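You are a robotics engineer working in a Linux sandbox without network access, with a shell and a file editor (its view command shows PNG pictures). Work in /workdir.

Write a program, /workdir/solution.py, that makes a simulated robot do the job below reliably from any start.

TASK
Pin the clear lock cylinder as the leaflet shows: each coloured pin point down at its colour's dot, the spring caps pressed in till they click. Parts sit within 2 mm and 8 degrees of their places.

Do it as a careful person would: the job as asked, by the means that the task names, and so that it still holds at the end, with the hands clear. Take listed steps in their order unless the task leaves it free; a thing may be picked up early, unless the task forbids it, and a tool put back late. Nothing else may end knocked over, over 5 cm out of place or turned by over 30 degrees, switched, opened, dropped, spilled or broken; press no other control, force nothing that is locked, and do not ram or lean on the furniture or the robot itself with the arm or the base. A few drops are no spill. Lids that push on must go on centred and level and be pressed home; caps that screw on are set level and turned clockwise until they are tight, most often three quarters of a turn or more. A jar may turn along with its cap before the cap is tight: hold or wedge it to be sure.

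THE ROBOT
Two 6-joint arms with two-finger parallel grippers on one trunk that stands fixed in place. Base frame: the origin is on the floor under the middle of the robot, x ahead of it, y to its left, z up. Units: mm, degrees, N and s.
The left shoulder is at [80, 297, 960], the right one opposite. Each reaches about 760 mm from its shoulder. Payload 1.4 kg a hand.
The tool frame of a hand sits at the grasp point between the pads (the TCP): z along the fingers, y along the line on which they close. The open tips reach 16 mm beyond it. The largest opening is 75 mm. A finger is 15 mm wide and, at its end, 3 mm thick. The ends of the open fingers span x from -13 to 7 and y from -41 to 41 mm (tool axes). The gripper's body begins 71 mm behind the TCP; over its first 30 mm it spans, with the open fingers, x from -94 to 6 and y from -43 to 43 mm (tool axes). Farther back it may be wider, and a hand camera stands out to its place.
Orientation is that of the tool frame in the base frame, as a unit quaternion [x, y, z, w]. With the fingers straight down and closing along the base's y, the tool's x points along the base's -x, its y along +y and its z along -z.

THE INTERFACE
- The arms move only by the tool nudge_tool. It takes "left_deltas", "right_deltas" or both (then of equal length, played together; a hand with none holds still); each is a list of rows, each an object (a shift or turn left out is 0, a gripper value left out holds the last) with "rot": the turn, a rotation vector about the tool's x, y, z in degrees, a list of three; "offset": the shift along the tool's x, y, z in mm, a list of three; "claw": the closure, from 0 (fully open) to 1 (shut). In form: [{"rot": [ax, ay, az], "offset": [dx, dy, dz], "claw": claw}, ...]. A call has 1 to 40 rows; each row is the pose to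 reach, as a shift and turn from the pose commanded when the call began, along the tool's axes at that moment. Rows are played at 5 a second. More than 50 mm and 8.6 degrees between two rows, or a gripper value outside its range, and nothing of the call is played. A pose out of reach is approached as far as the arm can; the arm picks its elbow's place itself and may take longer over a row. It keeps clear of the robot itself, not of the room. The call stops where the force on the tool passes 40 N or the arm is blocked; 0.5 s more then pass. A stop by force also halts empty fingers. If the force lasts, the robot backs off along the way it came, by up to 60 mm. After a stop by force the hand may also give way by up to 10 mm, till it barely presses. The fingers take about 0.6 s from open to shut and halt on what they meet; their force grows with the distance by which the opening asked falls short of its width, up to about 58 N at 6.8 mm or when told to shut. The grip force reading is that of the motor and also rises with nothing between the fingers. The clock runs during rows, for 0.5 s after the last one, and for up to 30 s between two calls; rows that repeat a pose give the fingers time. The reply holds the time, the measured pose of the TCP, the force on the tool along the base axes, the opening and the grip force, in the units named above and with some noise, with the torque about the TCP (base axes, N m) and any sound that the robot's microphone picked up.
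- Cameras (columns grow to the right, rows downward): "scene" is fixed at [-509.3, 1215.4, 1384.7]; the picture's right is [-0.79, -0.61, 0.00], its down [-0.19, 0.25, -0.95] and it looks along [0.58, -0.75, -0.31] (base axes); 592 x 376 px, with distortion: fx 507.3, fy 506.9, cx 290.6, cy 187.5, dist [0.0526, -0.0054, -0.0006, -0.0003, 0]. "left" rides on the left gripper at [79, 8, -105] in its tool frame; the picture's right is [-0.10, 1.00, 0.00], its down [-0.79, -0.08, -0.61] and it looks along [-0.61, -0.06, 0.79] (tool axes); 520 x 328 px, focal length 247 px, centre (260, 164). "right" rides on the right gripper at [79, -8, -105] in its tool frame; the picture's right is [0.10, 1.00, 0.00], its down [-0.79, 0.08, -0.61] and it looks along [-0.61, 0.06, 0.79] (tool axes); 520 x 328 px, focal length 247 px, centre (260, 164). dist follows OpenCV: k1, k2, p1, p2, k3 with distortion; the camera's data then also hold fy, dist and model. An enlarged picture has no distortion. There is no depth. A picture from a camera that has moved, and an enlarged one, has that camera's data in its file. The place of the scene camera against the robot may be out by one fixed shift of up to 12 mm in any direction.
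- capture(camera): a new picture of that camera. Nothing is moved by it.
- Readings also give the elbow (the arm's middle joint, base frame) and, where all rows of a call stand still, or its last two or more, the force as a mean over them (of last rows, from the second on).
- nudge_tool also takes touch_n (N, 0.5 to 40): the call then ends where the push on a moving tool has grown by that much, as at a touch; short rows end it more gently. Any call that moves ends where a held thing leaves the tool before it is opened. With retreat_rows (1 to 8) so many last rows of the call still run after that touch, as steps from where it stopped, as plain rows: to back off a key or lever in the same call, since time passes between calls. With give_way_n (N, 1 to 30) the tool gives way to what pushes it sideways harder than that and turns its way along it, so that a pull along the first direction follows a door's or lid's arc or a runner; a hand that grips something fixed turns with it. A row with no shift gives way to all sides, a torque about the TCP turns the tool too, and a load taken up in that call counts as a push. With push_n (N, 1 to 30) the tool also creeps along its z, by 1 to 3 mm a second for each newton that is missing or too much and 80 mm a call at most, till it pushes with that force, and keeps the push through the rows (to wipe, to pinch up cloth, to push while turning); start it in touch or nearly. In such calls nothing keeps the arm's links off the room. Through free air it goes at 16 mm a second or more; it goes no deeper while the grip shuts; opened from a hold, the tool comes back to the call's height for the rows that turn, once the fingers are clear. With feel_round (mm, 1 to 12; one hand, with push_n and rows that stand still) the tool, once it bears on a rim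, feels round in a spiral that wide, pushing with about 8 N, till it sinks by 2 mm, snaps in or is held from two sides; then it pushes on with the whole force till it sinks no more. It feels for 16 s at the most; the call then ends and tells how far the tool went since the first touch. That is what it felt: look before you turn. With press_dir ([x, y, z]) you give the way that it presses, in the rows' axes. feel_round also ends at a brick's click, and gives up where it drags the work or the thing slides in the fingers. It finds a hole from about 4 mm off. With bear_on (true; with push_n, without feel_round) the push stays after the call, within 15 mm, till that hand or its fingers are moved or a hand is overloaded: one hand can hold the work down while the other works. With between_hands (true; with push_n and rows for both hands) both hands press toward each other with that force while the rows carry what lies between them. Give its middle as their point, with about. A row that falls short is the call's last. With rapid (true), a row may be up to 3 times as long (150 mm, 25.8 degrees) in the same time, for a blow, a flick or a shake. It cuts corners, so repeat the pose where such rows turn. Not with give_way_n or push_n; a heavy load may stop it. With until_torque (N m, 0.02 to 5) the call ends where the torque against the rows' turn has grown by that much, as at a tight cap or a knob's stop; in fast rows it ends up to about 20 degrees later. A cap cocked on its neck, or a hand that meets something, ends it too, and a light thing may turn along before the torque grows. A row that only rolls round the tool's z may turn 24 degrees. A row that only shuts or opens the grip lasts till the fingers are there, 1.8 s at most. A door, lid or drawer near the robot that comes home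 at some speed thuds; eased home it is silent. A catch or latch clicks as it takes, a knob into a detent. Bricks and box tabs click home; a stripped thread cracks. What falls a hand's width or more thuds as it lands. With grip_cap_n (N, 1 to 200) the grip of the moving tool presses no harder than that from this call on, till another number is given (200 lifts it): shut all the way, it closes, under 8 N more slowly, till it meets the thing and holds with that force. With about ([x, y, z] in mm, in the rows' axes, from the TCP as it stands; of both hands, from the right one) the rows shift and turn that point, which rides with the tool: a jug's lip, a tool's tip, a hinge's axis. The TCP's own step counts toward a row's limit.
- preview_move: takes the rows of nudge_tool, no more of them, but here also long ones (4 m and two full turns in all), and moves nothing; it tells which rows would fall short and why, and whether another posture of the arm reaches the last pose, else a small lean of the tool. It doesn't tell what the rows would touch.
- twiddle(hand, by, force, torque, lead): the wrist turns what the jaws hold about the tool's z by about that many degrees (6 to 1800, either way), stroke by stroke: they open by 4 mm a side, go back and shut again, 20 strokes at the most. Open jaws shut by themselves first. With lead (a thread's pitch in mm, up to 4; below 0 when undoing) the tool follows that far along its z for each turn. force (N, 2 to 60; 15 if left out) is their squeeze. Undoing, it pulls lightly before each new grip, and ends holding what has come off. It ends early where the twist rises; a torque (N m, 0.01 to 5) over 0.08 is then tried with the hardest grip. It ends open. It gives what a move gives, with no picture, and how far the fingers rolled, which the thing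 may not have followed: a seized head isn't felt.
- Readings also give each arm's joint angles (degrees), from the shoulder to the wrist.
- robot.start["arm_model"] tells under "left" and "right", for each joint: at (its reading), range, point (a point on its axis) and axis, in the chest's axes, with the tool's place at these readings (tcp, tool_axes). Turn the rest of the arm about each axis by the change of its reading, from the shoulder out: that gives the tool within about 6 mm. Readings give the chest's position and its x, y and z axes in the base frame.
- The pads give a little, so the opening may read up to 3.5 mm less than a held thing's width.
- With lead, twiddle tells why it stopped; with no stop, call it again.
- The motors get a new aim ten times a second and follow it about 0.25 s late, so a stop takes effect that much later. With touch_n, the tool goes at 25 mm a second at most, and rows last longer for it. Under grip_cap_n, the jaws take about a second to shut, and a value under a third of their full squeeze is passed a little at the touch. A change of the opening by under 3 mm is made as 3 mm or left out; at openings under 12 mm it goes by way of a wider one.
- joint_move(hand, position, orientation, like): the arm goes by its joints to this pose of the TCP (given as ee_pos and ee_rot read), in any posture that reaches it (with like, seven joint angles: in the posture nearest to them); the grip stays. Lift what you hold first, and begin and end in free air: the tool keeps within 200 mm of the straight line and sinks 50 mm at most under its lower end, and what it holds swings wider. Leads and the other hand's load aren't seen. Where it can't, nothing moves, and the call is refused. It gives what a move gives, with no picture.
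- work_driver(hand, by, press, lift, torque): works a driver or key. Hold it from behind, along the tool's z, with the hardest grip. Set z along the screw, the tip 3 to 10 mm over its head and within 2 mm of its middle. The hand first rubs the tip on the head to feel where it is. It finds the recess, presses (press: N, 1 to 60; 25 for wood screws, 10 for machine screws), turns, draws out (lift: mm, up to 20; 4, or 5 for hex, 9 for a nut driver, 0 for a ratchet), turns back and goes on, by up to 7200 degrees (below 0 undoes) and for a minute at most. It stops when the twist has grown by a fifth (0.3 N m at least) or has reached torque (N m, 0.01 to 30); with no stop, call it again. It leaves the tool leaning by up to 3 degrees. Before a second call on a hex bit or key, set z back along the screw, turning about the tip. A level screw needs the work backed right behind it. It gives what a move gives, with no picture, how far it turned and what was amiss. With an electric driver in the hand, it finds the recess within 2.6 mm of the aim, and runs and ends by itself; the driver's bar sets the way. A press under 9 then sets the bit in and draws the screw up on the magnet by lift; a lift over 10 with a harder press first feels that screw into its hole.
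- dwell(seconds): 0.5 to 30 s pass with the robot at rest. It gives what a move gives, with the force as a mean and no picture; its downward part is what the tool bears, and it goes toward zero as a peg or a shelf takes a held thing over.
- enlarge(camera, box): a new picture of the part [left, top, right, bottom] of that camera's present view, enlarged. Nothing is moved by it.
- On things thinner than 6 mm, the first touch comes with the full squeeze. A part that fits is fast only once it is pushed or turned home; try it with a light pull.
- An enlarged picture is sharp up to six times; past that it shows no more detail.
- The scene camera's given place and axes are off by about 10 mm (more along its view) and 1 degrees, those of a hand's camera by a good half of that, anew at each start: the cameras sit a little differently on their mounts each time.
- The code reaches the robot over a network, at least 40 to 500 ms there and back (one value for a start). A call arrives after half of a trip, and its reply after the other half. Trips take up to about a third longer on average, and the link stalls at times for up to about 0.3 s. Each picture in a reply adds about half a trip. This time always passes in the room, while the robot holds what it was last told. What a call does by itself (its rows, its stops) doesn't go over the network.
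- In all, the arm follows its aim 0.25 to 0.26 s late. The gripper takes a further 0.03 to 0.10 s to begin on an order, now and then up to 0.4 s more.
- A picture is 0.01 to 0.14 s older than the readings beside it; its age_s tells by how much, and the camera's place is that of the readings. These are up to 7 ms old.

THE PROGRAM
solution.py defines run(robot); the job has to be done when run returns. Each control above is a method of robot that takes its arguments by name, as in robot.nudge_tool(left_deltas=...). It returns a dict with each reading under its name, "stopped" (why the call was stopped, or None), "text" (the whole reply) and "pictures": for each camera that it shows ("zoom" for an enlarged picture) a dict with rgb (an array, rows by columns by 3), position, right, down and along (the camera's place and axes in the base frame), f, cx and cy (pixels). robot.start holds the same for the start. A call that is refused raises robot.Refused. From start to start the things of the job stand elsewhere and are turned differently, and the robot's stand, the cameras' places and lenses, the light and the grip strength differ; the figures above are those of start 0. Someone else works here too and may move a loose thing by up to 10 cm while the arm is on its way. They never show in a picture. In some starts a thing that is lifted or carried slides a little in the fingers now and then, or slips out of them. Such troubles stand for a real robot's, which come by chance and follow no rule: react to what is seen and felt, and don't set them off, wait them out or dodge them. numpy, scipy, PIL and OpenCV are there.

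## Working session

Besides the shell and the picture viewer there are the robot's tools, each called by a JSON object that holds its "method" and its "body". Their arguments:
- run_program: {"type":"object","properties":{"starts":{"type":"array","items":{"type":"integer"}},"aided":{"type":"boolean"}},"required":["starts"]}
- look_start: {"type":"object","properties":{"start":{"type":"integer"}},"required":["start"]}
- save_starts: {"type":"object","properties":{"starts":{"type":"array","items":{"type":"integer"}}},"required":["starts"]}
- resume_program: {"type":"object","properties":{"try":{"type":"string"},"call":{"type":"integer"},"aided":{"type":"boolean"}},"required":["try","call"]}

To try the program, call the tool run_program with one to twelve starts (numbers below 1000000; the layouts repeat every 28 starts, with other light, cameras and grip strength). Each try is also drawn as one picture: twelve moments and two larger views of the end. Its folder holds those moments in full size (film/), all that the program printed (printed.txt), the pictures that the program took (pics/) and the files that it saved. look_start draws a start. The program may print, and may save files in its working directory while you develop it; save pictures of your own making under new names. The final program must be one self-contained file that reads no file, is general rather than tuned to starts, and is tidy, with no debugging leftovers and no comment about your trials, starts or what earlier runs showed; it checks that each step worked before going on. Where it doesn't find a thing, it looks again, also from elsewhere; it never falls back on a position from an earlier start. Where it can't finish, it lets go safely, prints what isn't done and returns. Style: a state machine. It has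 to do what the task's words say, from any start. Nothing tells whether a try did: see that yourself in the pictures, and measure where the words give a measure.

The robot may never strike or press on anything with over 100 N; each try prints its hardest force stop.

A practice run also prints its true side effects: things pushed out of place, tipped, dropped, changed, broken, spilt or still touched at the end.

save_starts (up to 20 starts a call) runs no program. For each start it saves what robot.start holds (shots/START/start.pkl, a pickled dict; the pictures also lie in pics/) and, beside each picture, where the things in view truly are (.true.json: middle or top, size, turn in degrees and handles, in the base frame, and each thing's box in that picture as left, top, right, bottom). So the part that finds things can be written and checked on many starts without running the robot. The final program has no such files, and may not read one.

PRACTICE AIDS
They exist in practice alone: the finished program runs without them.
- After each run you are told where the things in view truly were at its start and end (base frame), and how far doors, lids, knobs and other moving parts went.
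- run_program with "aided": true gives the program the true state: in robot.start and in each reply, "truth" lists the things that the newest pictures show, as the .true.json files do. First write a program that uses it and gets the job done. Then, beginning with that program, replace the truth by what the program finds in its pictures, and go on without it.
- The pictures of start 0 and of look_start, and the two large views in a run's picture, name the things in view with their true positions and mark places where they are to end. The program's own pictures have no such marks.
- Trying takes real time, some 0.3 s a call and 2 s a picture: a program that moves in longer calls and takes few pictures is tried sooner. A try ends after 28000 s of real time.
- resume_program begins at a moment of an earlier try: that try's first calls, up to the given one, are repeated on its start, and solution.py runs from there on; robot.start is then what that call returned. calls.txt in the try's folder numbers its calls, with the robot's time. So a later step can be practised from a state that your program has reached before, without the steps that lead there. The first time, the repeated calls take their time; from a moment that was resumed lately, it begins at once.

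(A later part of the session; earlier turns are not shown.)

```bash
cd /workdir; cat src/h_job.py
```

```text
# ---------------------------------------------------------------- the job

KIT = collections.Counter(core=1, key=1, driver=6, cap=6, **dict.fromkeys(PIN_LENGTH, 1))
BENCH_MIDDLE = np.array([-50, 100, 0])
LOOKOUTS = list(itertools.product(((22, 88, 76), (5, 100, 72), (30, 70, 70)), (0, -15, 15)))
MOST_SETBACKS = 12                                  # in a row, with no part fitted in between
MOST_TIME = 4000                                    # seconds, after which no new step is begun


class Job:
    """The state machine. Each state is a method that returns the next one."""

    def __init__(self, robot):
        self.robot = robot
        self.arms = [Arm(robot, 'left'), Arm(robot, 'right')]
        self.arms[0].other, self.arms[1].other = self.arms[::-1]
        self.rng = np.random.default_rng(1)
        self.loose = []                             # parts whose places are known, not yet fitted
        self.seated = {}                            # core and key, once they are in
        self.stacks = [[] for _ in CHAMBERS]        # what each chamber holds
        self.clicked = set()                        # chambers whose caps are home
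        self.dots = None                            # each chamber's colour
        self.last_seen = None                       # where a part went missing
        self.ghosts = []                            # parts that were not where they seemed to be
        self.pending = None                         # the state that a setback must not skip
        self.arm = self.part = self.plan = self.site = self.goal = self.gap = None
        self.layer = self.tries = self.setbacks = self.lookout = 0

    # ---- getting about

    def parts(self):
        return self.loose + [part.moved(Lock.frame) for part in sum(self.stacks, [*self.seated.values()])]

    def rods(self, but=None):
        return (rods_of(part for part in self.parts() if part is not but)
                + body_rods(*[arm.root[:3, 3] for arm in self.arms]))

    def go(self, arm, q, gap=None):
        """Takes an arm to other joint readings by a free way, the other arm resting at home."""
        if joint_room(q) < -2:
            raise Trouble(f'the {arm.name} hand cannot reach')
        if q is not arm.home:
            self.park(arm.other)
        self.arm = arm
        if gap is not None and gap < arm.gap - 3:
            arm.grip(gap)
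        rods = self.rods() + [(ball[:3], EZ, ball[3], ball[3] + 10) for ball in arm.other.balls()]
        balls = np.vstack([hand_balls(width) for width in {arm.gap, arm.gap if gap is None else gap}])
        if arm.held:
            balls = np.vstack([balls, carried(arm.held.frame, arm.held.balls())])

        def room(path):
            return clearance(np.array([np.vstack([carried(arm.tool(at), balls), link_balls(arm.root, at)])
                                       for at in path]), rods)

        if not arm.travel(*arm.route(q, room), gap=gap):
            raise Trouble(f'the {arm.name} arm was stopped on its way')

    def park(self, arm):
        if np.abs(arm.q - arm.home).max() > 5:
            self.go(arm, arm.home)

    def peer(self, point, sight, distance):
        """Brings the camera that suits best to look at a point along a direction."""
        def fault(eyes):
            return 100 * norm(unit(point - eyes) - unit(sight))

        places = [(arm, viewpoint(arm, point, distance, fault, self.rods())) for arm in self.arms]
        arm, q = min(places, key=lambda place: fault(apply(place[0].tool(place[1]), place[0].lens[:3, 3]))
                     + 20 * (place[0] is not self.arm))
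        self.go(arm, q)
        return arm

    def watch(self, arm, *sights):
        """Close-ups, each given as (point, span), with the hand's place corrected by them."""
        views = arm.at_rest(lambda: [arm.snap(), *itertools.starmap(arm.close_up, sights)])
        arm.locate(views, self.rods() + (arm.load().rods() if arm.held else []))
        return views[1:]

    # ---- finding the kit and the hands' true places

    def find_kit(self, arm):
        """Gives an arm a first idea of where it stands; each attempt looks from a new posture."""
        arm.unlearn()
        ahead = -25 * arm.side
        if arm.other.in_kit is not None:
            ahead = heading(apply(arm.other.shoulder @ inv(arm.other.root), (-90, 40, 0)) - arm.shoulder[:3, 3])
        for _ in LOOKOUTS:
            posture, sweep = LOOKOUTS[self.lookout % len(LOOKOUTS)]
            self.lookout += 1
            arm.travel(np.array([ahead + sweep * arm.side, *posture, 0, 0]))
            view = arm.snap()
            view.camera = shifted(arm.shoulder @ forward(arm.q) @ arm.mount, -BENCH_HEIGHT * EZ)
            camera = find_kit(view)
            if camera is not None:
                arm.in_kit = shifted(arm.shoulder, camera[:3, 3] - view.eye - BENCH_HEIGHT * EZ)
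                x, information, *_ = fit_camera([view], camera, np.diag([1, 1, 1, .2, .2, .2])**2)
                arm.learn(camera @ twist(x), information)
                return
        raise Trouble(f'the {arm.name} camera does not find the kit')

    def calibrate(self, arm):
        """Looks at the kit from ever more different postures, then at the fingers."""
        rng, lock, matched = np.random.default_rng(self.setbacks), Lock.frame, []
        for _ in range(20000):
            target = rng.uniform((-120, 100 * arm.side, MAT_Z), (0, 160 + 100 * arm.side, MAT_Z))
            axes = attitude(rng.uniform(-100, 100), rng.uniform(-25, 25), rng.normal() * 12)
            sight, lens = axes @ (-.45, 0, .89), axes @ arm.mount[:3, 3]
            distance = (rng.uniform(180, 215) + lens[2] - MAT_Z) / sight[2]
            q = arm.solve(pose(axes, target + sight * distance - lens))
            near = np.abs(q - arm.q).max() < 25 + 20 * sum(matched)
            if near and joint_room(q) > 2 and q[2] < 135 and abs(q[4]) < 40:
                arm.travel(q)
                matched.append(arm.locate([arm.at_rest(arm.snap)]) > .6 - .02 * self.setbacks)
                if len(matched) > min(sum(matched) + 1, 12):
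                    break
                if sum(matched) >= 7:
                    arm.learn_fingers()
                    if arm.knows_fingers:
                        return
        Lock.frame = lock
        raise Trouble(f'the {arm.name} hand cannot be calibrated')

    def wake(self):
        for arm in self.arms:
            arm.anchor()
        for arm in self.arms:
            arm.travel(arm.home, gap=0)
        for arm in self.arms:
            if not arm.knows_fingers:
                self.find_kit(arm)
                self.calibrate(arm)
                self.lookout = 0
                arm.travel(arm.home, gap=0)
        return self.survey

    # ---- finding the parts

    def overlook(self, count, middle, spread):
        """Views down on the bench, most of them round a place."""
        spots = bench_spots(30)
        weights = 1 / (1 + (norm(spots[:, :2] - middle[:2]) / spread)**4)
        views = []
        for arm, q in vantages(self.arms, spots, weights, count, self.rng):
            self.go(arm, q, gap=0)
            views.append(arm.at_rest(arm.panorama))
            arm.locate(views[-1:], self.rods())
        return views

    def missing(self):
        return KIT - collections.Counter(part.kind for part in self.parts())

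    def forget(self, part):
        """Has a part looked for anew, doubting what was taken for it."""
        self.loose.remove(part)
        self.ghosts.append(part)

    def survey(self):
        """Looks for the missing parts: where one was last seen, all over the bench, then at its end."""
        end = BENCH_MIDDLE + (-500 if 'core' in self.missing() else 280) * EY
        rounds, views = [(11, BENCH_MIDDLE, 400, .2), (4, end, 150, .2)], []
        if self.last_seen is not None and len(self.ghosts) < 2:
            rounds[:0] = [(3, self.last_seen, 80, .37), (3, self.last_seen, 160, .35)]
        self.last_seen = None
        for count, middle, spread, least in rounds:
            if not self.missing():
                break
            views += self.overlook(count, middle, spread)
            if Leaflet.frame is None:
                Leaflet.frame = find_leaflet(views)
            candidates = [(score - .08 * sum(overlap(part, ghost) for ghost in self.ghosts), part)
                          for score, part in Search(views).candidates(self.missing(), middle, 1.7 * spread)]
            self.loose += [refit(part, views, 1)[0]
                           for part in select(candidates, self.missing(), self.parts(), least)]
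        return self.rescue if self.dots else self.read_dots

    def read_dots(self):
        """Reads the dots from fairly wide views, as a close one of the dark plinth washes them out."""
        middle = Lock.to_kit([DOT_X, np.mean(CHAMBERS), DOT_Z])
        for sight, span in (((1, 0, -.8), 200), ((1, .6, -1.5), 260), ((1, -.6, -.5), 120)):
            order, margin = dot_colours(self.watch(self.peer(middle, sight, 230), (middle, span)))
            if margin > .25 - .015 * self.setbacks:
                self.dots = order
                return self.rescue
        raise Trouble('the dots cannot be read')

    # ---- taking a part

    def kind_for(self, chamber):
        return (self.dots[chamber], 'driver', 'cap')[self.layer]

    def due(self):
        """The kinds and sites of which one is to be done next, by the leaflet's order."""
        for kind in ('core', 'key'):
            if kind not in self.seated:
                return [(kind, bore_site(kind))]
        self.layer = min(*map(len, self.stacks), 2)
        return [(self.kind_for(k), hole_site(k))
                for k, stack in enumerate(self.stacks) if len(stack) == self.layer]

    def rescue(self):
        """Plans to stand a cap in the rack that leans on the board's edge and could roll off the bench."""
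        holes = [hole for hole in range(len(CHAMBERS), len(CHAMBERS + RACK))
                 if all(norm(part.middle - mouth_of(hole)) > 15 for part in self.loose)]
        for part in self.loose if self.setbacks < 4 and not self.seated else []:
            if part.kind == 'cap' and .2 < abs(part.axis[2]) < .98:
                source = site_of(part)
                plans = [best_plan(self.arms, 'cap', source, hole_site(hole), self.rods(part), EASY + 8)
                         for hole in holes]
                if any(plans):
                    self.part, self.plan = part, min(filter(None, plans), key=lambda plan: plan.cost)
                    return self.approach
        return self.choose

    def choose(self):
        """Settles on a part and a plan for it: straight to its site, or by way of a better place."""
        due, options = self.due(), []
        self.pending, self.tries = None, 0
        if not due or self.setbacks >= MOST_SETBACKS:
            return self.finish
        for part in sorted(self.loose, key=lambda part: (part.axis[2] > .9) == (part.kind == 'cap')):
            sites = sorted((site for kind, site in due if kind == part.kind),
                           key=lambda site: abs(site.frames[0, 1, 3] - part.middle[1]))
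            if part.kind == 'key' and sites and norm(turn_of(inv(seat_of('key')) @ part.frame)) > 25:
                upright = part.frame[2, 1] > .9
                sites = (sites if upright else []) + [edge_site(self.arms, self.rods(part), self.rng)]
            source = site_of(part)
            for site in sites[:1] + sites[1:][-1:]:
                plan = best_plan(self.arms, part.kind, source, site, self.rods(part), HOPELESS)
                options.append((plan.cost if plan else HOPELESS, plan, part, source, site))
                if options[-1][0] < EASY:
                    self.part, self.plan = part, plan
                    return self.approach
        for cost, plan, part, source, site in sorted(options, key=lambda option: option[0]):
            if cost > EASY + 8:
                plan = relay_plan(self.arms, part.kind, source, site, self.rods(part),
                                  cost - 2 if plan else 2 * cost, self.rng) or plan
            if plan:
                self.part, self.plan = part, plan
                return self.approach
        for part in {option[2] for option in options}:
            self.forget(part)
        if 'key' in self.seated:
            self.pending = self.inspect
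        raise Trouble(f'no {due[0][0]} is found within reach')

    def approach(self):
        """Brings the open fingers over the part and makes sure of how it lies."""
        arm, part, pick = self.plan.arm, self.part, self.plan.pick
        try:
            self.go(arm, arm.solve(backed(pick.tool, site_of(part).approach[2])), pick.gap)
        except Trouble:
            arm.shunned.append(pick.tool)
            raise
        found = confirm(part, self.watch(arm, *sights_of(part)), self.rods(part))
        if found is None:
            self.forget(part)
            self.last_seen = part.middle
            raise Trouble(f'the {part.kind} is not where it was seen')
        change = found.frame @ inv(part.frame)
        if part.small:
            change = pose(swing(part.axis, found.axis), found.middle) @ pose(at=-part.middle)
        much = norm(found.middle - part.middle) > 4 or norm(turn_of(change)) > 10
        part.frame, self.goal = found.frame, change @ pick.tool
        if much:
            raise Trouble(f'the {part.kind} lies otherwise than was thought')
        return self.grasp

    def grasp(self):
        arm, part, grip = self.arm, self.part, self.plan.grip
        around = opened(self.goal, (self.plan.pick.gap - grip.width) * part.small)
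        above = backed(around, .8 * site_of(part).approach[2])
        if norm(arm.miss(above, 9 * EZ)[:2]) > 2.5:
            arm.glide(above, 6)
            arm.trim(above, 9 * EZ, (2, 2, 4), 3, 2)
        if not arm.glide(around, 6) or arm.miss(around, 9 * EZ)[2] < -5:
            raise Trouble(f'the fingers cannot get down to the {part.kind}')
        arm.trim(around, 9 * EZ, (1, 1, 1), 2)
        if around[2, 3] > self.goal[2, 3] + .7 or grip.deeper:
            arm.glide(shifted(self.goal, -grip.deeper * EZ))
        held = Part(part.kind, inv(arm.tool()) @ self.goal @ inv(grip.frame))
        arm.grip(0)
        if not max(grip.width - 7, 2) < arm.gap < grip.width + 2:
            arm.grip(self.plan.pick.gap)
            raise Trouble(f'the fingers missed the {part.kind}')
        self.loose.remove(part)
        arm.held, self.site = squared(held), self.plan.site
        width = arm.gap
        arm.glide(shifted(self.goal, site_of(part).approach), 6)
        if part.small and arm.gap < width - 2:
            arm.glide(shifted(self.goal, 2 * EZ), 6)
            self.gap, self.last_seen = self.plan.pick.gap, part.middle
            self.let_go(above)
            raise Trouble(f'the {part.kind} slid in the fingers and was put back')
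        return self.carry

    def gauge(self):
        """Finds how the held part sits in the fingers, and by how much that has changed."""
        arm, before = self.arm, self.arm.held
        if self.site.name == 'hole':
            self.watch(arm, (mouth_of(self.site.hole), 70))
        else:
            self.watch(arm)
        views = [arm.close_up(*sight) for sight in sights_of(arm.load())]
        found = fit_in_hand(before, arm.tool(), views)
        if found is None and self.site.name != 'mat':
            raise Trouble(f'the {before.kind} is not seen in the fingers')
        arm.held = found or before
        return angle(arm.held.axis, before.axis) + norm(arm.held.middle - before.middle)

    def carry(self):
        """Takes the held part to where its way into the site begins."""
        arm, site = self.arm, self.site
        for _ in range(3):
            stand = site.release(arm, self.plan.grip._replace(frame=inv(arm.held.frame)), self.rods())
            self.goal, self.gap = stand.tool @ arm.held.frame, stand.gap
            self.go(arm, arm.solve(shifted(stand.tool, site.approach)))
            if self.gauge() < 8:
                break
        return dict(bore=self.slide_in, hole=self.drop_in, mat=self.lay_down)[site.name]

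    # ---- letting it go where it belongs

    def let_go(self, clear):
        """Opens the fingers and takes the hand to a pose clear of the part."""
        self.arm.held = None
        self.arm.grip(self.gap)
        self.arm.glide(clear, 6)

    def fitted(self, check):
        """Notes that a part has gone in, and which state is to make sure of it."""
        self.pending, self.ghosts, self.setbacks = check, [], 0
        for arm in self.arms:
            arm.shunned, arm.sounds = [], ''

    def lay_down(self):
        arm = self.arm
        tool = self.goal @ inv(arm.held.frame)
        arm.glide(shifted(tool, 3 * EZ), 6)
        arm.trim(shifted(tool, 2 * EZ), arm.held.middle, (3, 3, 1.5), 1.5, 3)
        arm.glide(shifted(tool, -.5 * EZ), 1)
        place = min(self.site.frames, key=lambda frame: np.abs(frame - self.goal).sum())
        self.loose.insert(0, Part(arm.held.kind, place))
        self.let_go(backed(arm.tool(), self.site.approach[2]))
        return self.choose

    def slide_in(self):
        """Feels the core into the housing, or the key into the core, and slides it along."""
        arm, kind = self.arm, self.arm.held.kind
        way, last = TRAVEL[kind], (inv(seat_of(kind)) @ self.goal)[2, 3]
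        inward = Lock.frame[:3, 1]

        def short():
            return apply(inv(seat_of(kind)), arm.load().tip)[2]

        def tool(back):
            return seat_of(kind, back) @ inv(arm.held.frame)

        def feel(rest, push, sideways):
            toward = unit(arm.miss(tool(short()), nose)[:3])
            arm.lean(rest, nose, sweeping(push * inward, sideways * toward))

        for _ in range(5):
            nose = apply(arm.held.frame, NOSE[kind])
            if short() > way + 20:
                arm.glide(tool(way + 12), 5)
            arm.trim(tool(way + 4), nose, (.7, 1.5, .8), .8, 4)
            arm.glide(tool(way - 2), 3)
            rest = arm.aim
            for sideways in (1.2, 1.6, 2, 2.4):
                if short() > way - 4:
                    feel(rest, 1.2, sideways)
            stalls, step = 3 * (short() > way - 3), 8
            for _ in range(60):
                before = short()
                if stalls >= 3 or before <= last + 4:
                    break
                arm.glide(tool(max(before - step, last)), 5, push=arm.give(arm.q, nose, 1.5 * inward))
                if short() > before - 3:
                    feel(arm.aim, 1 + stalls, 2)
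                stalls, step = (stalls + 1, 8) if short() > before - 3 else (0, min(step + 6, 20))
            if short() < max(last + 8, 35):
                break
            arm.glide(tool(way + 12), 5)
            self.gauge()
        else:
            raise Trouble(f'the {kind} does not go in')
        arm.glide(arm.tool(), 5)
        self.seated[kind] = arm.load().moved(inv(Lock.frame))
        self.fitted(self.check_seat)
        self.let_go(arm.tool() @ pose(at=-55 * EZ))
        return self.push_home

    def push_home(self):
        """Pushes with the shut fingers on the end of the core, or of the key once that is in."""
        kind, part = list(self.seated.items())[-1]
        inward, short = Lock.frame[:3, 1], max(SEATED[kind][1] - part.tip[1], 0)
        arm, tool, pad = best_touch([self.arm, self.arm.other], apply(seat_of(kind), BUTT[kind]),
                                    -(short + 18) * inward, rods_of(self.loose))
        self.go(arm, arm.solve(shifted(tool, -(short + 18) * inward)), gap=0)
        arm.glide(shifted(tool, -2 * inward), 4, push=arm.give(arm.q, pad, inward))
        arm.lean(arm.aim, pad, (1 + .2 * min(self.tries, 3)) * np.r_[0:6, 5, 5, 3, 0][:, None] * inward)
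        arm.glide(shifted(arm.tool(), -15 * inward), 5)
        self.seated = {kind: Part(kind, pose(ALONG_BORE, SEATED[kind])) for kind in self.seated}
        self.tries += 1
        return self.check_seat

    def check_seat(self):
        """Looks how far core and key are in."""
        def fit(guess, shift):
            return guess.fit(views, np.diag([.3, .5, 2 * shift, .1, .1, 3])**2)

        kind, last = list(self.seated.items())[-1]
        front = Lock.to_kit([LOCK_X, LOCK_FRONT - 20 + last.tip[1] - SEATED[kind][1], BORE_Z])
        views = self.watch(self.peer(front, (1, .8, -1), 190), (front, 100))
        for part in self.seated.values():
            short = SEATED[part.kind][1] - part.tip[1]
            guesses = [Part(part.kind, seat_of(part.kind, short + more)) for more in (0, *range(-8, 72, 8))]
            found, share = best_fit(guesses[0], fit, guesses[1:], .6)
            if share > .35:
                part.frame = inv(Lock.frame) @ found.frame
        if share <= .35:
            self.last_seen, self.pending = Lock.to_kit(self.seated.pop(kind).middle), None
            raise Trouble(f'the {kind} is not seen in the lock')
        if all(abs(part.tip[1] - SEATED[part.kind][1]) < .9 + .3 * self.tries for part in self.seated.values()):
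            return self.choose
        if self.tries > 3:
            self.pending = self.push_home
            raise Trouble(f'the {kind} does not go home')
        return self.push_home

    def drop_in(self):
        """Feels a pin or cap into the mouth of its hole, and lets it go there."""
        arm, hole = self.arm, self.site.hole
        out = unit((mouth_of(hole) - arm.root[:3, 3]) * (1, 1, 0))

        def height():
            return (arm.load().tip - mouth_of(hole))[2]

        def astray():
            return norm((arm.load().tip - mouth_of(hole))[:2]) > 7

        def tool(above):
            return pose(self.goal[:3, :3], mouth_of(hole) + above * EZ + offset * out) @ inv(arm.held.frame)

        for offset in (-1, -2.5, .5, -1, -4, 2):
            arm.glide(tool(4), 4)
            arm.trim(tool(3), arm.held.tip, (.8, .8, 2), 1.5, 3)
            arm.glide(tool(-3), 2)
            for k in range(2):
                if height() > -5 and not astray():
                    share = np.linspace(0, 1, 13)[:, None]
                    round_about = (5 * np.cos(2 * np.pi * share) * out
                                   + 2.5 * np.sin(2 * np.pi * share) * np.cross(EZ, out))
                    arm.lean(arm.solve(tool(-1)), arm.held.tip, (k + .3 + share) / 3.3 * round_about - 3.5 * EZ)
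            if height() < -3.6 and not astray():
                arm.glide(tool(-sink_of(inv(arm.held.frame))), 3)
                if height() < -4:
                    break
            arm.glide(shifted(arm.tool(), (3 - min(height(), 0)) * EZ), 4)
            arm.glide(tool(10), 4)
            if self.gauge() > 8:
                self.setbacks += 1
                return self.carry if self.setbacks < MOST_SETBACKS else self.recover
        else:
            raise Trouble(f'the {arm.held.kind} does not go into its hole')
        if hole >= len(CHAMBERS):
            self.loose.append(Part('cap', pose(at=mouth_of(hole) - CAP_SHANK * EZ)))
            self.let_go(backed(arm.tool(), 25))
            return self.rescue
        self.stacks[hole].append(in_chamber(arm.held.kind, hole))
        self.fitted(self.inspect)
        self.let_go(backed(arm.tool(), 25))
        if self.unpressed():
            return self.press
        return self.inspect if len(set(map(len, self.stacks))) == 1 else self.choose

    def unpressed(self):
        return [k for k, stack in enumerate(self.stacks) if len(stack) == 3 and k not in self.clicked]

    def press(self):
        """Presses a cap with the shut fingertips, ever harder, till it clicks."""
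        chamber = self.unpressed()[0]
        cap = self.stacks[chamber][-1]
        top = Lock.to_kit(cap.tip + (cap.length + 1) * EZ)
        arm, tool, pad = best_touch([self.arm, self.arm.other], top, -EZ, rods_of(self.loose))
        self.go(arm, arm.solve(shifted(tool, 15 * EZ)), gap=0)
        self.watch(arm, (top, 60))
        arm.glide(shifted(tool, 4 * EZ), 4)
        arm.trim(shifted(tool, 3 * EZ), pad, (1, 1, 2), 2)
        arm.glide(shifted(tool, -EZ), 2)
        for force in range(8, 33, 4):
            centring = np.clip(.7 * arm.miss(tool, pad)[:3] * (1, 1, 0), -3, 3)
            growing = np.arange(force - 3 if force > 8 else 1, force + 1)[:, None]
            pressed = arm.lean(arm.solve(tool), pad, centring - growing * EZ)
            if not pressed or 'snap' in arm.sounds or norm(arm.miss(tool, pad)[:3] * (1, 1, .8)) > 6:
                break
        arm.lean(arm.q, pad, -np.linspace(force * pressed, 0, 6)[:, None] * EZ)
        arm.glide(shifted(tool, 20 * EZ))
        self.tries += 1
        if 'snap' not in arm.sounds:
            raise Trouble('a cap did not click')
        self.clicked.add(chamber)
        self.fitted(self.inspect)
        return self.inspect if len(set(map(len, self.stacks))) == 1 else self.choose

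    def inspect(self):
        """Looks through the housing's side which chambers hold their part of the layer in work."""
        parts = [in_chamber(self.kind_for(k), k) for k in range(len(CHAMBERS))]
        middle, seen = Lock.to_kit(LOCK_MIDDLE + (95, 105, 125)[self.layer] * EZ), set(self.clicked)
        for sight in ((1, 0, -.6), (1, .4, -.5), (1, -.4, -.7)):
            views = self.watch(self.peer(middle, sight, 220), (middle + 27 * EY, 70), (middle - 27 * EY, 70))
            seen |= {k for k, part in enumerate(parts) if seen_in_lock(part, views)}
            if seen >= {k for k, stack in enumerate(self.stacks) if len(stack) > self.layer}:
                break
        for k, stack in enumerate(self.stacks):
            stack[self.layer:] = [parts[k]] * (k in seen)
        return self.press if self.unpressed() and self.tries < 3 else self.survey

    # ---- when something goes wrong, and the end

    def recover(self):
        """Gets the hand clear, and what it holds laid down, and goes on from what is known."""
        arm, tired = self.arm, self.setbacks >= MOST_SETBACKS
        if arm is None:
            return self.finish if tired else self.wake
        arm.shunned.append(arm.tool())
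        if arm.held:
            if self.setbacks > MOST_SETBACKS + 3:
                return self.abandon
            if arm.held.kind != 'key' or self.site.name == 'mat' or self.setbacks > 4:
                self.site = refuge(self.arms, arm.held.kind, self.rods(), self.rng)
            return self.carry
        if arm.lost:
            part, arm.lost = arm.lost, None
            self.last_seen = part.middle
            if self.seated and self.site.name == 'hole' and norm(part.tip - mouth_of(self.site.hole)) < 30:
                self.pending = self.inspect
            if self.site.name == 'bore' and norm(part.tip - seat_of(part.kind)[:3, 3]) < TRAVEL[part.kind] - 10:
                self.seated[part.kind], self.pending = part.moved(inv(Lock.frame)), self.check_seat
        arm.travel(*arm.risen(arm.q, 40))
        return self.finish if tired else self.pending or self.survey

    def abandon(self):
        """Lowers a part that cannot be carried on till it meets something, and leaves it there."""
        arm, tool, rods = self.arm, self.arm.tool(), self.rods()
        self.gap = min(arm.gap + 10, FULL_GAP)
        balls = np.vstack([hand_balls(self.gap), carried(arm.held.frame, arm.held.balls())])
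        while clearance(carried(tool, balls), rods) > 1 and joint_room(arm.solve(shifted(tool, -EZ))) > 0:
            tool = shifted(tool, -EZ)
        arm.glide(tool, 4)
        self.let_go(backed(tool, 30))
        return self.finish

    def finish(self):
        for arm in self.arms:
            if self.arm is None:
                arm.travel(arm.home)
            else:
                self.park(arm)

    def report(self):
        left = [f'the {kind} is not in' for kind in ('core', 'key') if kind not in self.seated]
        for k, stack in enumerate(self.stacks):
            if k not in self.clicked:
                lacks = ('its key pin', 'its driver pin', 'its spring cap', 'the click of its cap')[len(stack)]
                left.append(f'chamber {k + 1} lacks {lacks}')
        print('Not done: ' + '; '.join(left) if left else 'The cylinder is pinned.')

    def run(self, state):
        while state:
            if self.arms[0].reply['time'] > MOST_TIME:
                self.setbacks = max(self.setbacks, MOST_SETBACKS)
            try:
                state = state()
            except (Trouble, self.robot.Refused) as trouble:
                print('Setback:', trouble)
                self.setbacks += 1
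                state = self.recover if self.setbacks < MOST_SETBACKS + 8 else None
        self.report()
```

```bash
cd /workdir; sed -n 150,480p runs/065_start3046/calls.txt | awk '{printf "%s:%s:%s  ", $1,$2,substr($4,1,3)} NR%10==0{print ""}'; echo; ls runs/065_start3046/pics/*.png | sed 's/.*\///' | tr '\n' ' ' | cut -c1-3500; cat runs/065_start3046/pics/062_zoom.json
```

```text
150:278.6:enl  151:279.1:enl  152:285.7:nud  153:287.0:nud  154:288.3:nud  155:289.9:nud  156:293.4:nud  157:294.9:nud  158:296.9:nud  159:297.1:cap  
160:297.4:enl  161:297.8:enl  162:304.6:nud  163:306.0:nud  164:307.4:nud  165:308.8:nud  166:312.4:nud  167:313.9:nud  168:316.0:nud  169:316.2:cap  
170:316.6:enl  171:316.9:enl  172:323.6:nud  173:325.0:nud  174:326.4:nud  175:327.7:nud  176:331.6:nud  177:333.2:nud  178:335.4:nud  179:335.6:cap  
180:336.0:enl  181:336.4:enl  182:343.3:nud  183:344.6:nud  184:345.9:nud  185:347.3:nud  186:351.3:nud  187:352.8:nud  188:355.0:nud  189:355.2:cap  
190:355.6:enl  191:355.9:enl  192:362.9:nud  193:364.2:nud  194:365.6:nud  195:366.9:nud  196:370.6:nud  197:372.2:nud  198:374.5:nud  199:374.7:cap  
200:375.0:enl  201:375.4:enl  202:381.8:nud  203:383.1:nud  204:384.4:nud  205:385.8:nud  206:389.7:nud  207:391.3:nud  208:393.4:nud  209:393.6:cap  
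210:394.0:enl  211:394.4:enl  212:405.3:nud  213:405.6:cap  214:405.9:enl  215:413.0:nud  216:415.3:nud  217:416.5:nud  218:419.2:nud  219:422.3:nud  
220:422.5:cap  221:422.8:enl  222:423.1:enl  223:426.4:nud  224:428.4:nud  225:428.6:cap  226:428.9:enl  227:429.3:enl  228:433.8:nud  229:435.2:nud  
230:436.6:nud  231:438.2:nud  232:441.1:nud  233:445.6:nud  234:445.8:cap  235:446.1:enl  236:446.5:enl  237:449.0:nud  238:450.4:nud  239:451.8:nud  
240:453.1:nud  241:454.4:nud  242:456.4:nud  243:460.1:nud  244:461.9:nud  245:463.9:nud  246:466.2:nud  247:467.7:nud  248:468.8:nud  249:472.3:nud  
250:473.6:nud  251:479.0:nud  252:484.8:nud  253:487.5:nud  254:489.7:nud  255:492.9:nud  256:493.1:cap  257:493.4:enl  258:497.4:nud  259:497.6:cap  
260:497.9:enl  261:498.3:enl  262:501.0:nud  263:502.3:nud  264:504.9:nud  265:506.2:nud  266:507.6:nud  267:509.3:nud  268:512.3:nud  269:514.4:nud  
270:514.7:cap  271:515.1:enl  272:515.5:enl  273:517.0:nud  274:518.3:nud  275:519.7:nud  276:521.0:nud  277:523.0:nud  278:526.8:nud  279:530.6:nud  
280:534.3:nud  281:538.0:nud  282:540.0:nud  283:540.2:cap  284:540.6:enl  285:540.9:enl  286:542.4:nud  287:543.7:nud  288:545.1:nud  289:547.0:nud  
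290:550.8:nud  291:554.5:nud  292:558.2:nud  293:562.1:nud  294:564.1:nud  295:564.3:cap  296:564.6:enl  297:565.0:enl  298:566.5:nud  299:567.8:nud  
300:569.2:nud  301:571.1:nud  302:574.9:nud  303:578.6:nud  304:582.4:nud  305:586.1:nud  306:588.1:nud  307:588.3:cap  308:588.6:enl  309:589.0:enl  
310:590.5:nud  311:591.8:nud  312:593.2:nud  313:594.5:nud  314:596.5:nud  315:600.3:nud  316:604.0:nud  317:607.7:nud  318:611.5:nud  319:613.4:nud  
320:613.6:cap  321:614.0:enl  322:614.3:enl  323:615.7:nud  324:617.0:nud  325:618.4:nud  326:620.4:nud  327:624.1:nud  328:627.8:nud  329:631.6:nud  
330:635.3:nud  331:637.3:nud  332:637.5:cap  333:637.9:enl  334:638.2:enl  335:639.8:nud  336:640.0:cap  337:640.4:enl  338:640.7:enl  339:642.6:nud  
340:644.0:nud  341:645.3:nud  342:646.6:nud  343:648.0:nud  344:649.9:nud  345:653.6:nud  346:657.4:nud  347:661.1:nud  348:664.8:nud  349:667.0:nud  
350:667.2:cap  351:667.6:enl  352:667.9:enl  353:669.4:nud  354:670.7:nud  355:672.0:nud  356:673.4:nud  357:675.3:nud  358:679.0:nud  359:682.8:nud  
360:686.5:nud  361:690.3:nud  362:692.2:nud  363:692.5:cap  364:692.8:enl  365:693.4:enl  366:694.9:nud  367:696.2:nud  368:697.6:nud  369:698.9:nud  
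370:700.8:nud  371:704.6:nud  372:708.4:nud  373:712.1:nud  374:715.9:nud  375:717.8:nud  376:718.0:cap  377:718.4:enl  378:718.7:enl  379:720.1:nud  
380:721.5:nud  381:723.4:nud  382:727.1:nud  383:730.9:nud  384:734.6:nud  385:738.3:nud  386:740.3:nud  387:740.5:cap  388:740.9:enl  389:741.2:enl  
390:742.7:nud  391:744.1:nud  392:745.4:nud  393:747.4:nud  394:751.1:nud  395:754.9:nud  396:758.6:nud  397:762.4:nud  398:764.3:nud  399:764.5:cap  
400:765.0:enl  401:765.4:enl  402:767.0:nud  403:767.2:cap  404:767.5:enl  405:767.9:enl  406:770.0:nud  407:771.3:nud  408:772.6:nud  409:774.0:nud  
410:776.0:nud  411:779.7:nud  412:783.5:nud  413:787.5:nud  414:791.2:nud  415:793.1:nud  416:793.3:cap  417:793.7:enl  418:794.0:enl  419:795.5:nud  
420:796.9:nud  421:798.2:nud  422:799.5:nud  423:801.4:nud  424:805.2:nud  425:808.9:nud  426:812.6:nud  427:816.4:nud  428:818.3:nud  429:818.5:cap  
430:818.9:enl  431:819.3:enl  432:820.8:nud  433:822.1:nud  434:823.5:nud  435:825.3:nud  436:829.1:nud  437:832.8:nud  438:836.6:nud  439:840.4:nud  
440:842.3:nud  441:842.5:cap  442:842.9:enl  443:843.2:enl  444:844.9:nud  445:846.3:nud  446:847.6:nud  447:849.4:nud  448:853.1:nud  449:856.9:nud  
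450:860.6:nud  451:864.3:nud  452:866.5:nud  453:866.8:cap  454:867.1:enl  455:867.4:enl  456:868.9:nud  457:870.2:nud  458:871.6:nud  459:872.9:nud  
460:874.6:nud  461:878.4:nud  462:882.1:nud  463:885.8:nud  464:889.6:nud  465:891.5:nud  466:891.8:cap  467:892.2:enl  468:892.5:enl  469:894.2:nud  
470:894.4:cap  471:894.7:enl  472:895.1:enl  473:897.1:nud  474:898.4:nud  475:899.8:nud  476:901.1:nud  477:902.8:nud  478:906.6:nud  479:910.4:nud  
480:914.1:nud  
000_left.png 000_right.png 000_scene.png 008_left.png 010_left.png 013_left.png 015_left.png 018_left.png 020_left.png 023_left.png 025_left.png 028_zoom.png 030_zoom.png 034_right.png 037_right.png 039_right.png 042_right.png 045_right.png 047_right.png 050_right.png 052_right.png 055_zoom.png 057_zoom.png 061_zoom.png 062_zoom.png 064_zoom.png 065_zoom.png 069_zoom.png 070_zoom.png 071_zoom.png 072_zoom.png 075_zoom.png 076_zoom.png 077_zoom.png 078_zoom.png 081_zoom.png 082_zoom.png 083_zoom.png 084_zoom.png 089_zoom.png 090_zoom.png 091_zoom.png 092_zoom.png 094_zoom.png 095_zoom.png 096_zoom.png 097_zoom.png 100_zoom.png 1013_right.png 1014_zoom.png 1015_zoom.png 101_zoom.png 1027_right.png 1028_zoom.png 1029_zoom.png 102_zoom.png 103_zoom.png 1043_right.png 1044_zoom.png 1045_zoom.png 105_zoom.png 1060_right.png 1061_zoom.png 1062_zoom.png 106_zoom.png 1076_right.png 1077_zoom.png 1078_zoom.png 107_zoom.png 1080_right.png 1081_zoom.png 1082_zoom.png 1088_right.png 1089_zoom.png 108_zoom.png 1090_zoom.png 1100_right.png 1101_zoom.png 1102_zoom.png 110_zoom.png 1116_right.png 1117_zoom.png 1119_zoom.png 111_zoom.png 1132_right.png 1133_zoom.png 1134_zoom.png 113_zoom.png 1147_right.png 1148_zoom.png 1149_zoom.png 114_zoom.png 1164_right.png 1165_zoom.png 1166_zoom.png 117_zoom.png 1182_right.png 1183_zoom.png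 1184_zoom.png 1186_right.png 1187_zoom.png 1188_zoom.png 118_zoom.png 1194_right.png 1195_zoom.png 1196_zoom.png 119_zoom.png 1209_right.png 120_zoom.png 1210_zoom.png 1211_zoom.png 1227_right.png 1228_zoom.png 1229_zoom.png 122_zoom.png 123_zoom.png 1242_right.png 1243_zoom.png 1244_zoom.png 124_zoom.png 1259_right.png 125_zoom.png 1260_zoom.png 1261_zoom.png 1275_right.png 1276_zoom.png 1277_zoom.png 128_zoom.png 1290_right.png 1291_zoom.png 1292_zoom.png 1294_right.png 1295_zoom.png 1296_zoom.png 129_zoom.png 1304_right.png 1305_zoom.png 1306_zoom.png 130_zoom.png 1315_right.png 1316_zoom.png 1317_zoom.png 131_zoom.png 1331_right.png 1332_zoom.png 1333_zoom.png 1345_right.png 1346_zoom.png 1347_zoom.png 134_right.png 135_zoom.png 1361_right.png 1362_zoom.png 1363_zoom.png 1378_right.png 1379_zoom.png 137_right.png 1380_zoom.png 138_zoom.png 1393_right.png 1394_zoom.png 1395_zoom.png 1397_right.png 1398_zoom.png 1399_zoom.png 150_right.png 151_zoom.png 152_zoom.png 164_right.png 165_zoom.png 175_right.png 176_zoom.png 178_right.png 179_zoom.png 180_zoom.png 189_right.png 190_zoom.png 191_zoom.png 200_right.png 201_zoom.png 202_zoom.png 211_right.png 212_zoom.png 213_zoom.png 222_right.png 223_zoom.png 224_zoom.png 233_right.png 234_zoom.png 235_zoom.png 244_right.png 245_zoom.png 246_zoom.png 248_right.png 249_zoom.png 256_right.png 257_zoom.png 258_zoom.png 261_right.png 262_zoom.png 263_zoom.png 271_right.png 272_zoom.png 273_zoom.png 295_right.png 296_zoom.png 298_right.png 299_zoom.png 300_zoom.png 310_right.png 311_zoom.png 312_zoom.png 324_right.png 325_zoom.png 326_zoom.png 336_right.png 337_zoom.png 338_zoom.png 349_right.png 350_zoom.png 351_zoom.png 363_right.png 364_zoom.png 365_zoom.png 376_right.png 377_zoom.png 378_zoom.png 380_right.png 381_zoom.png 382_zoom.png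 394_right.png 395_zoom.png 396_zoom.png 408_right.png 409_zoom.png 410_zoom.png 422_right.png 423_zoom.png 424_zoom.png 433_right.png 434_zoom.png 435_zoom.png 446_right.png 447_zoom.png 448_zoom.png 450_right.png 451_zoom.png 452_zoom.png 464_right.png 465_zoom.png 466_zoom.png 477_right.png 478_zoom.png 479_zoom.png 490_right.png 491_zoom.png 492_zoom
{"position": [381.4, 141.6, 1041.0], "right": [-0.9993, 0.0201, -0.0317], "down": [0.0101, 0.9575, 0.2881], "along": [0.0361, 0.2877, -0.957], "f": 493.5, "cx": 0.0, "cy": 328.0, "age_s": 0.02}
```

View /workdir/runs/065_start3046/film/05_569s.png

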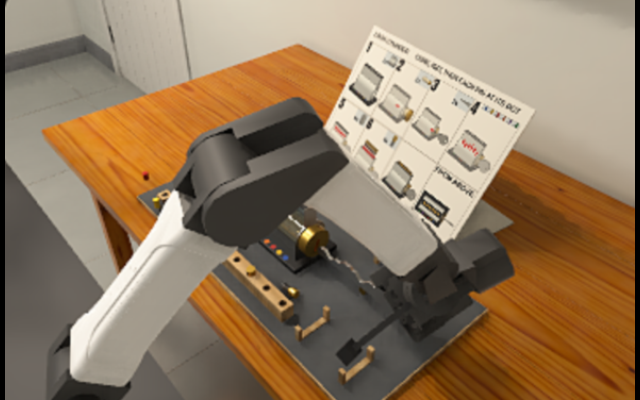

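```bash
cd /workdir; cat > my/sheet.py <<'EOF'
import sys, cv2, numpy as np, glob
run, out = sys.argv[1], sys.argv[2]
names = sys.argv[3:]
ims=[]
for n in names:
    f=glob.glob(f'{run}/pics/{n}_*.png')[0]
    im=cv2.imread(f)
    s=min(480/im.shape[1], 330/im.shape[0])
    im=cv2.resize(im,None,fx=s,fy=s,interpolation=cv2.INTER_AREA)
    c=np.zeros((330,480,3),np.uint8); c[:im.shape[0],:im.shape[1]]=im
    cv2.putText(c,f.split('/')[-1],(4,18),0,.6,(0,255,255),2)
    ims.append(c)
while len(ims)%3: ims.append(np.zeros((330,480,3),np.uint8))
cv2.imwrite(out,np.vstack([np.hstack(ims[i:i+3]) for i in range(0,len(ims),3)]))
EOF
python3 my/sheet.py runs/065_start3046 my/v1.png 134 135 137 138 150 151 152 164 165 175 176 178; python3 my/sheet.py runs/065_start3046 my/v2.png 179 180 189 190 200 201 244 245 248 256 261 271; python3 my/sheet.py runs/065_start3046 my/v3.png 272 273 295 296 298 299 310 311 312 324 325 326
```

```text
(no output)
```

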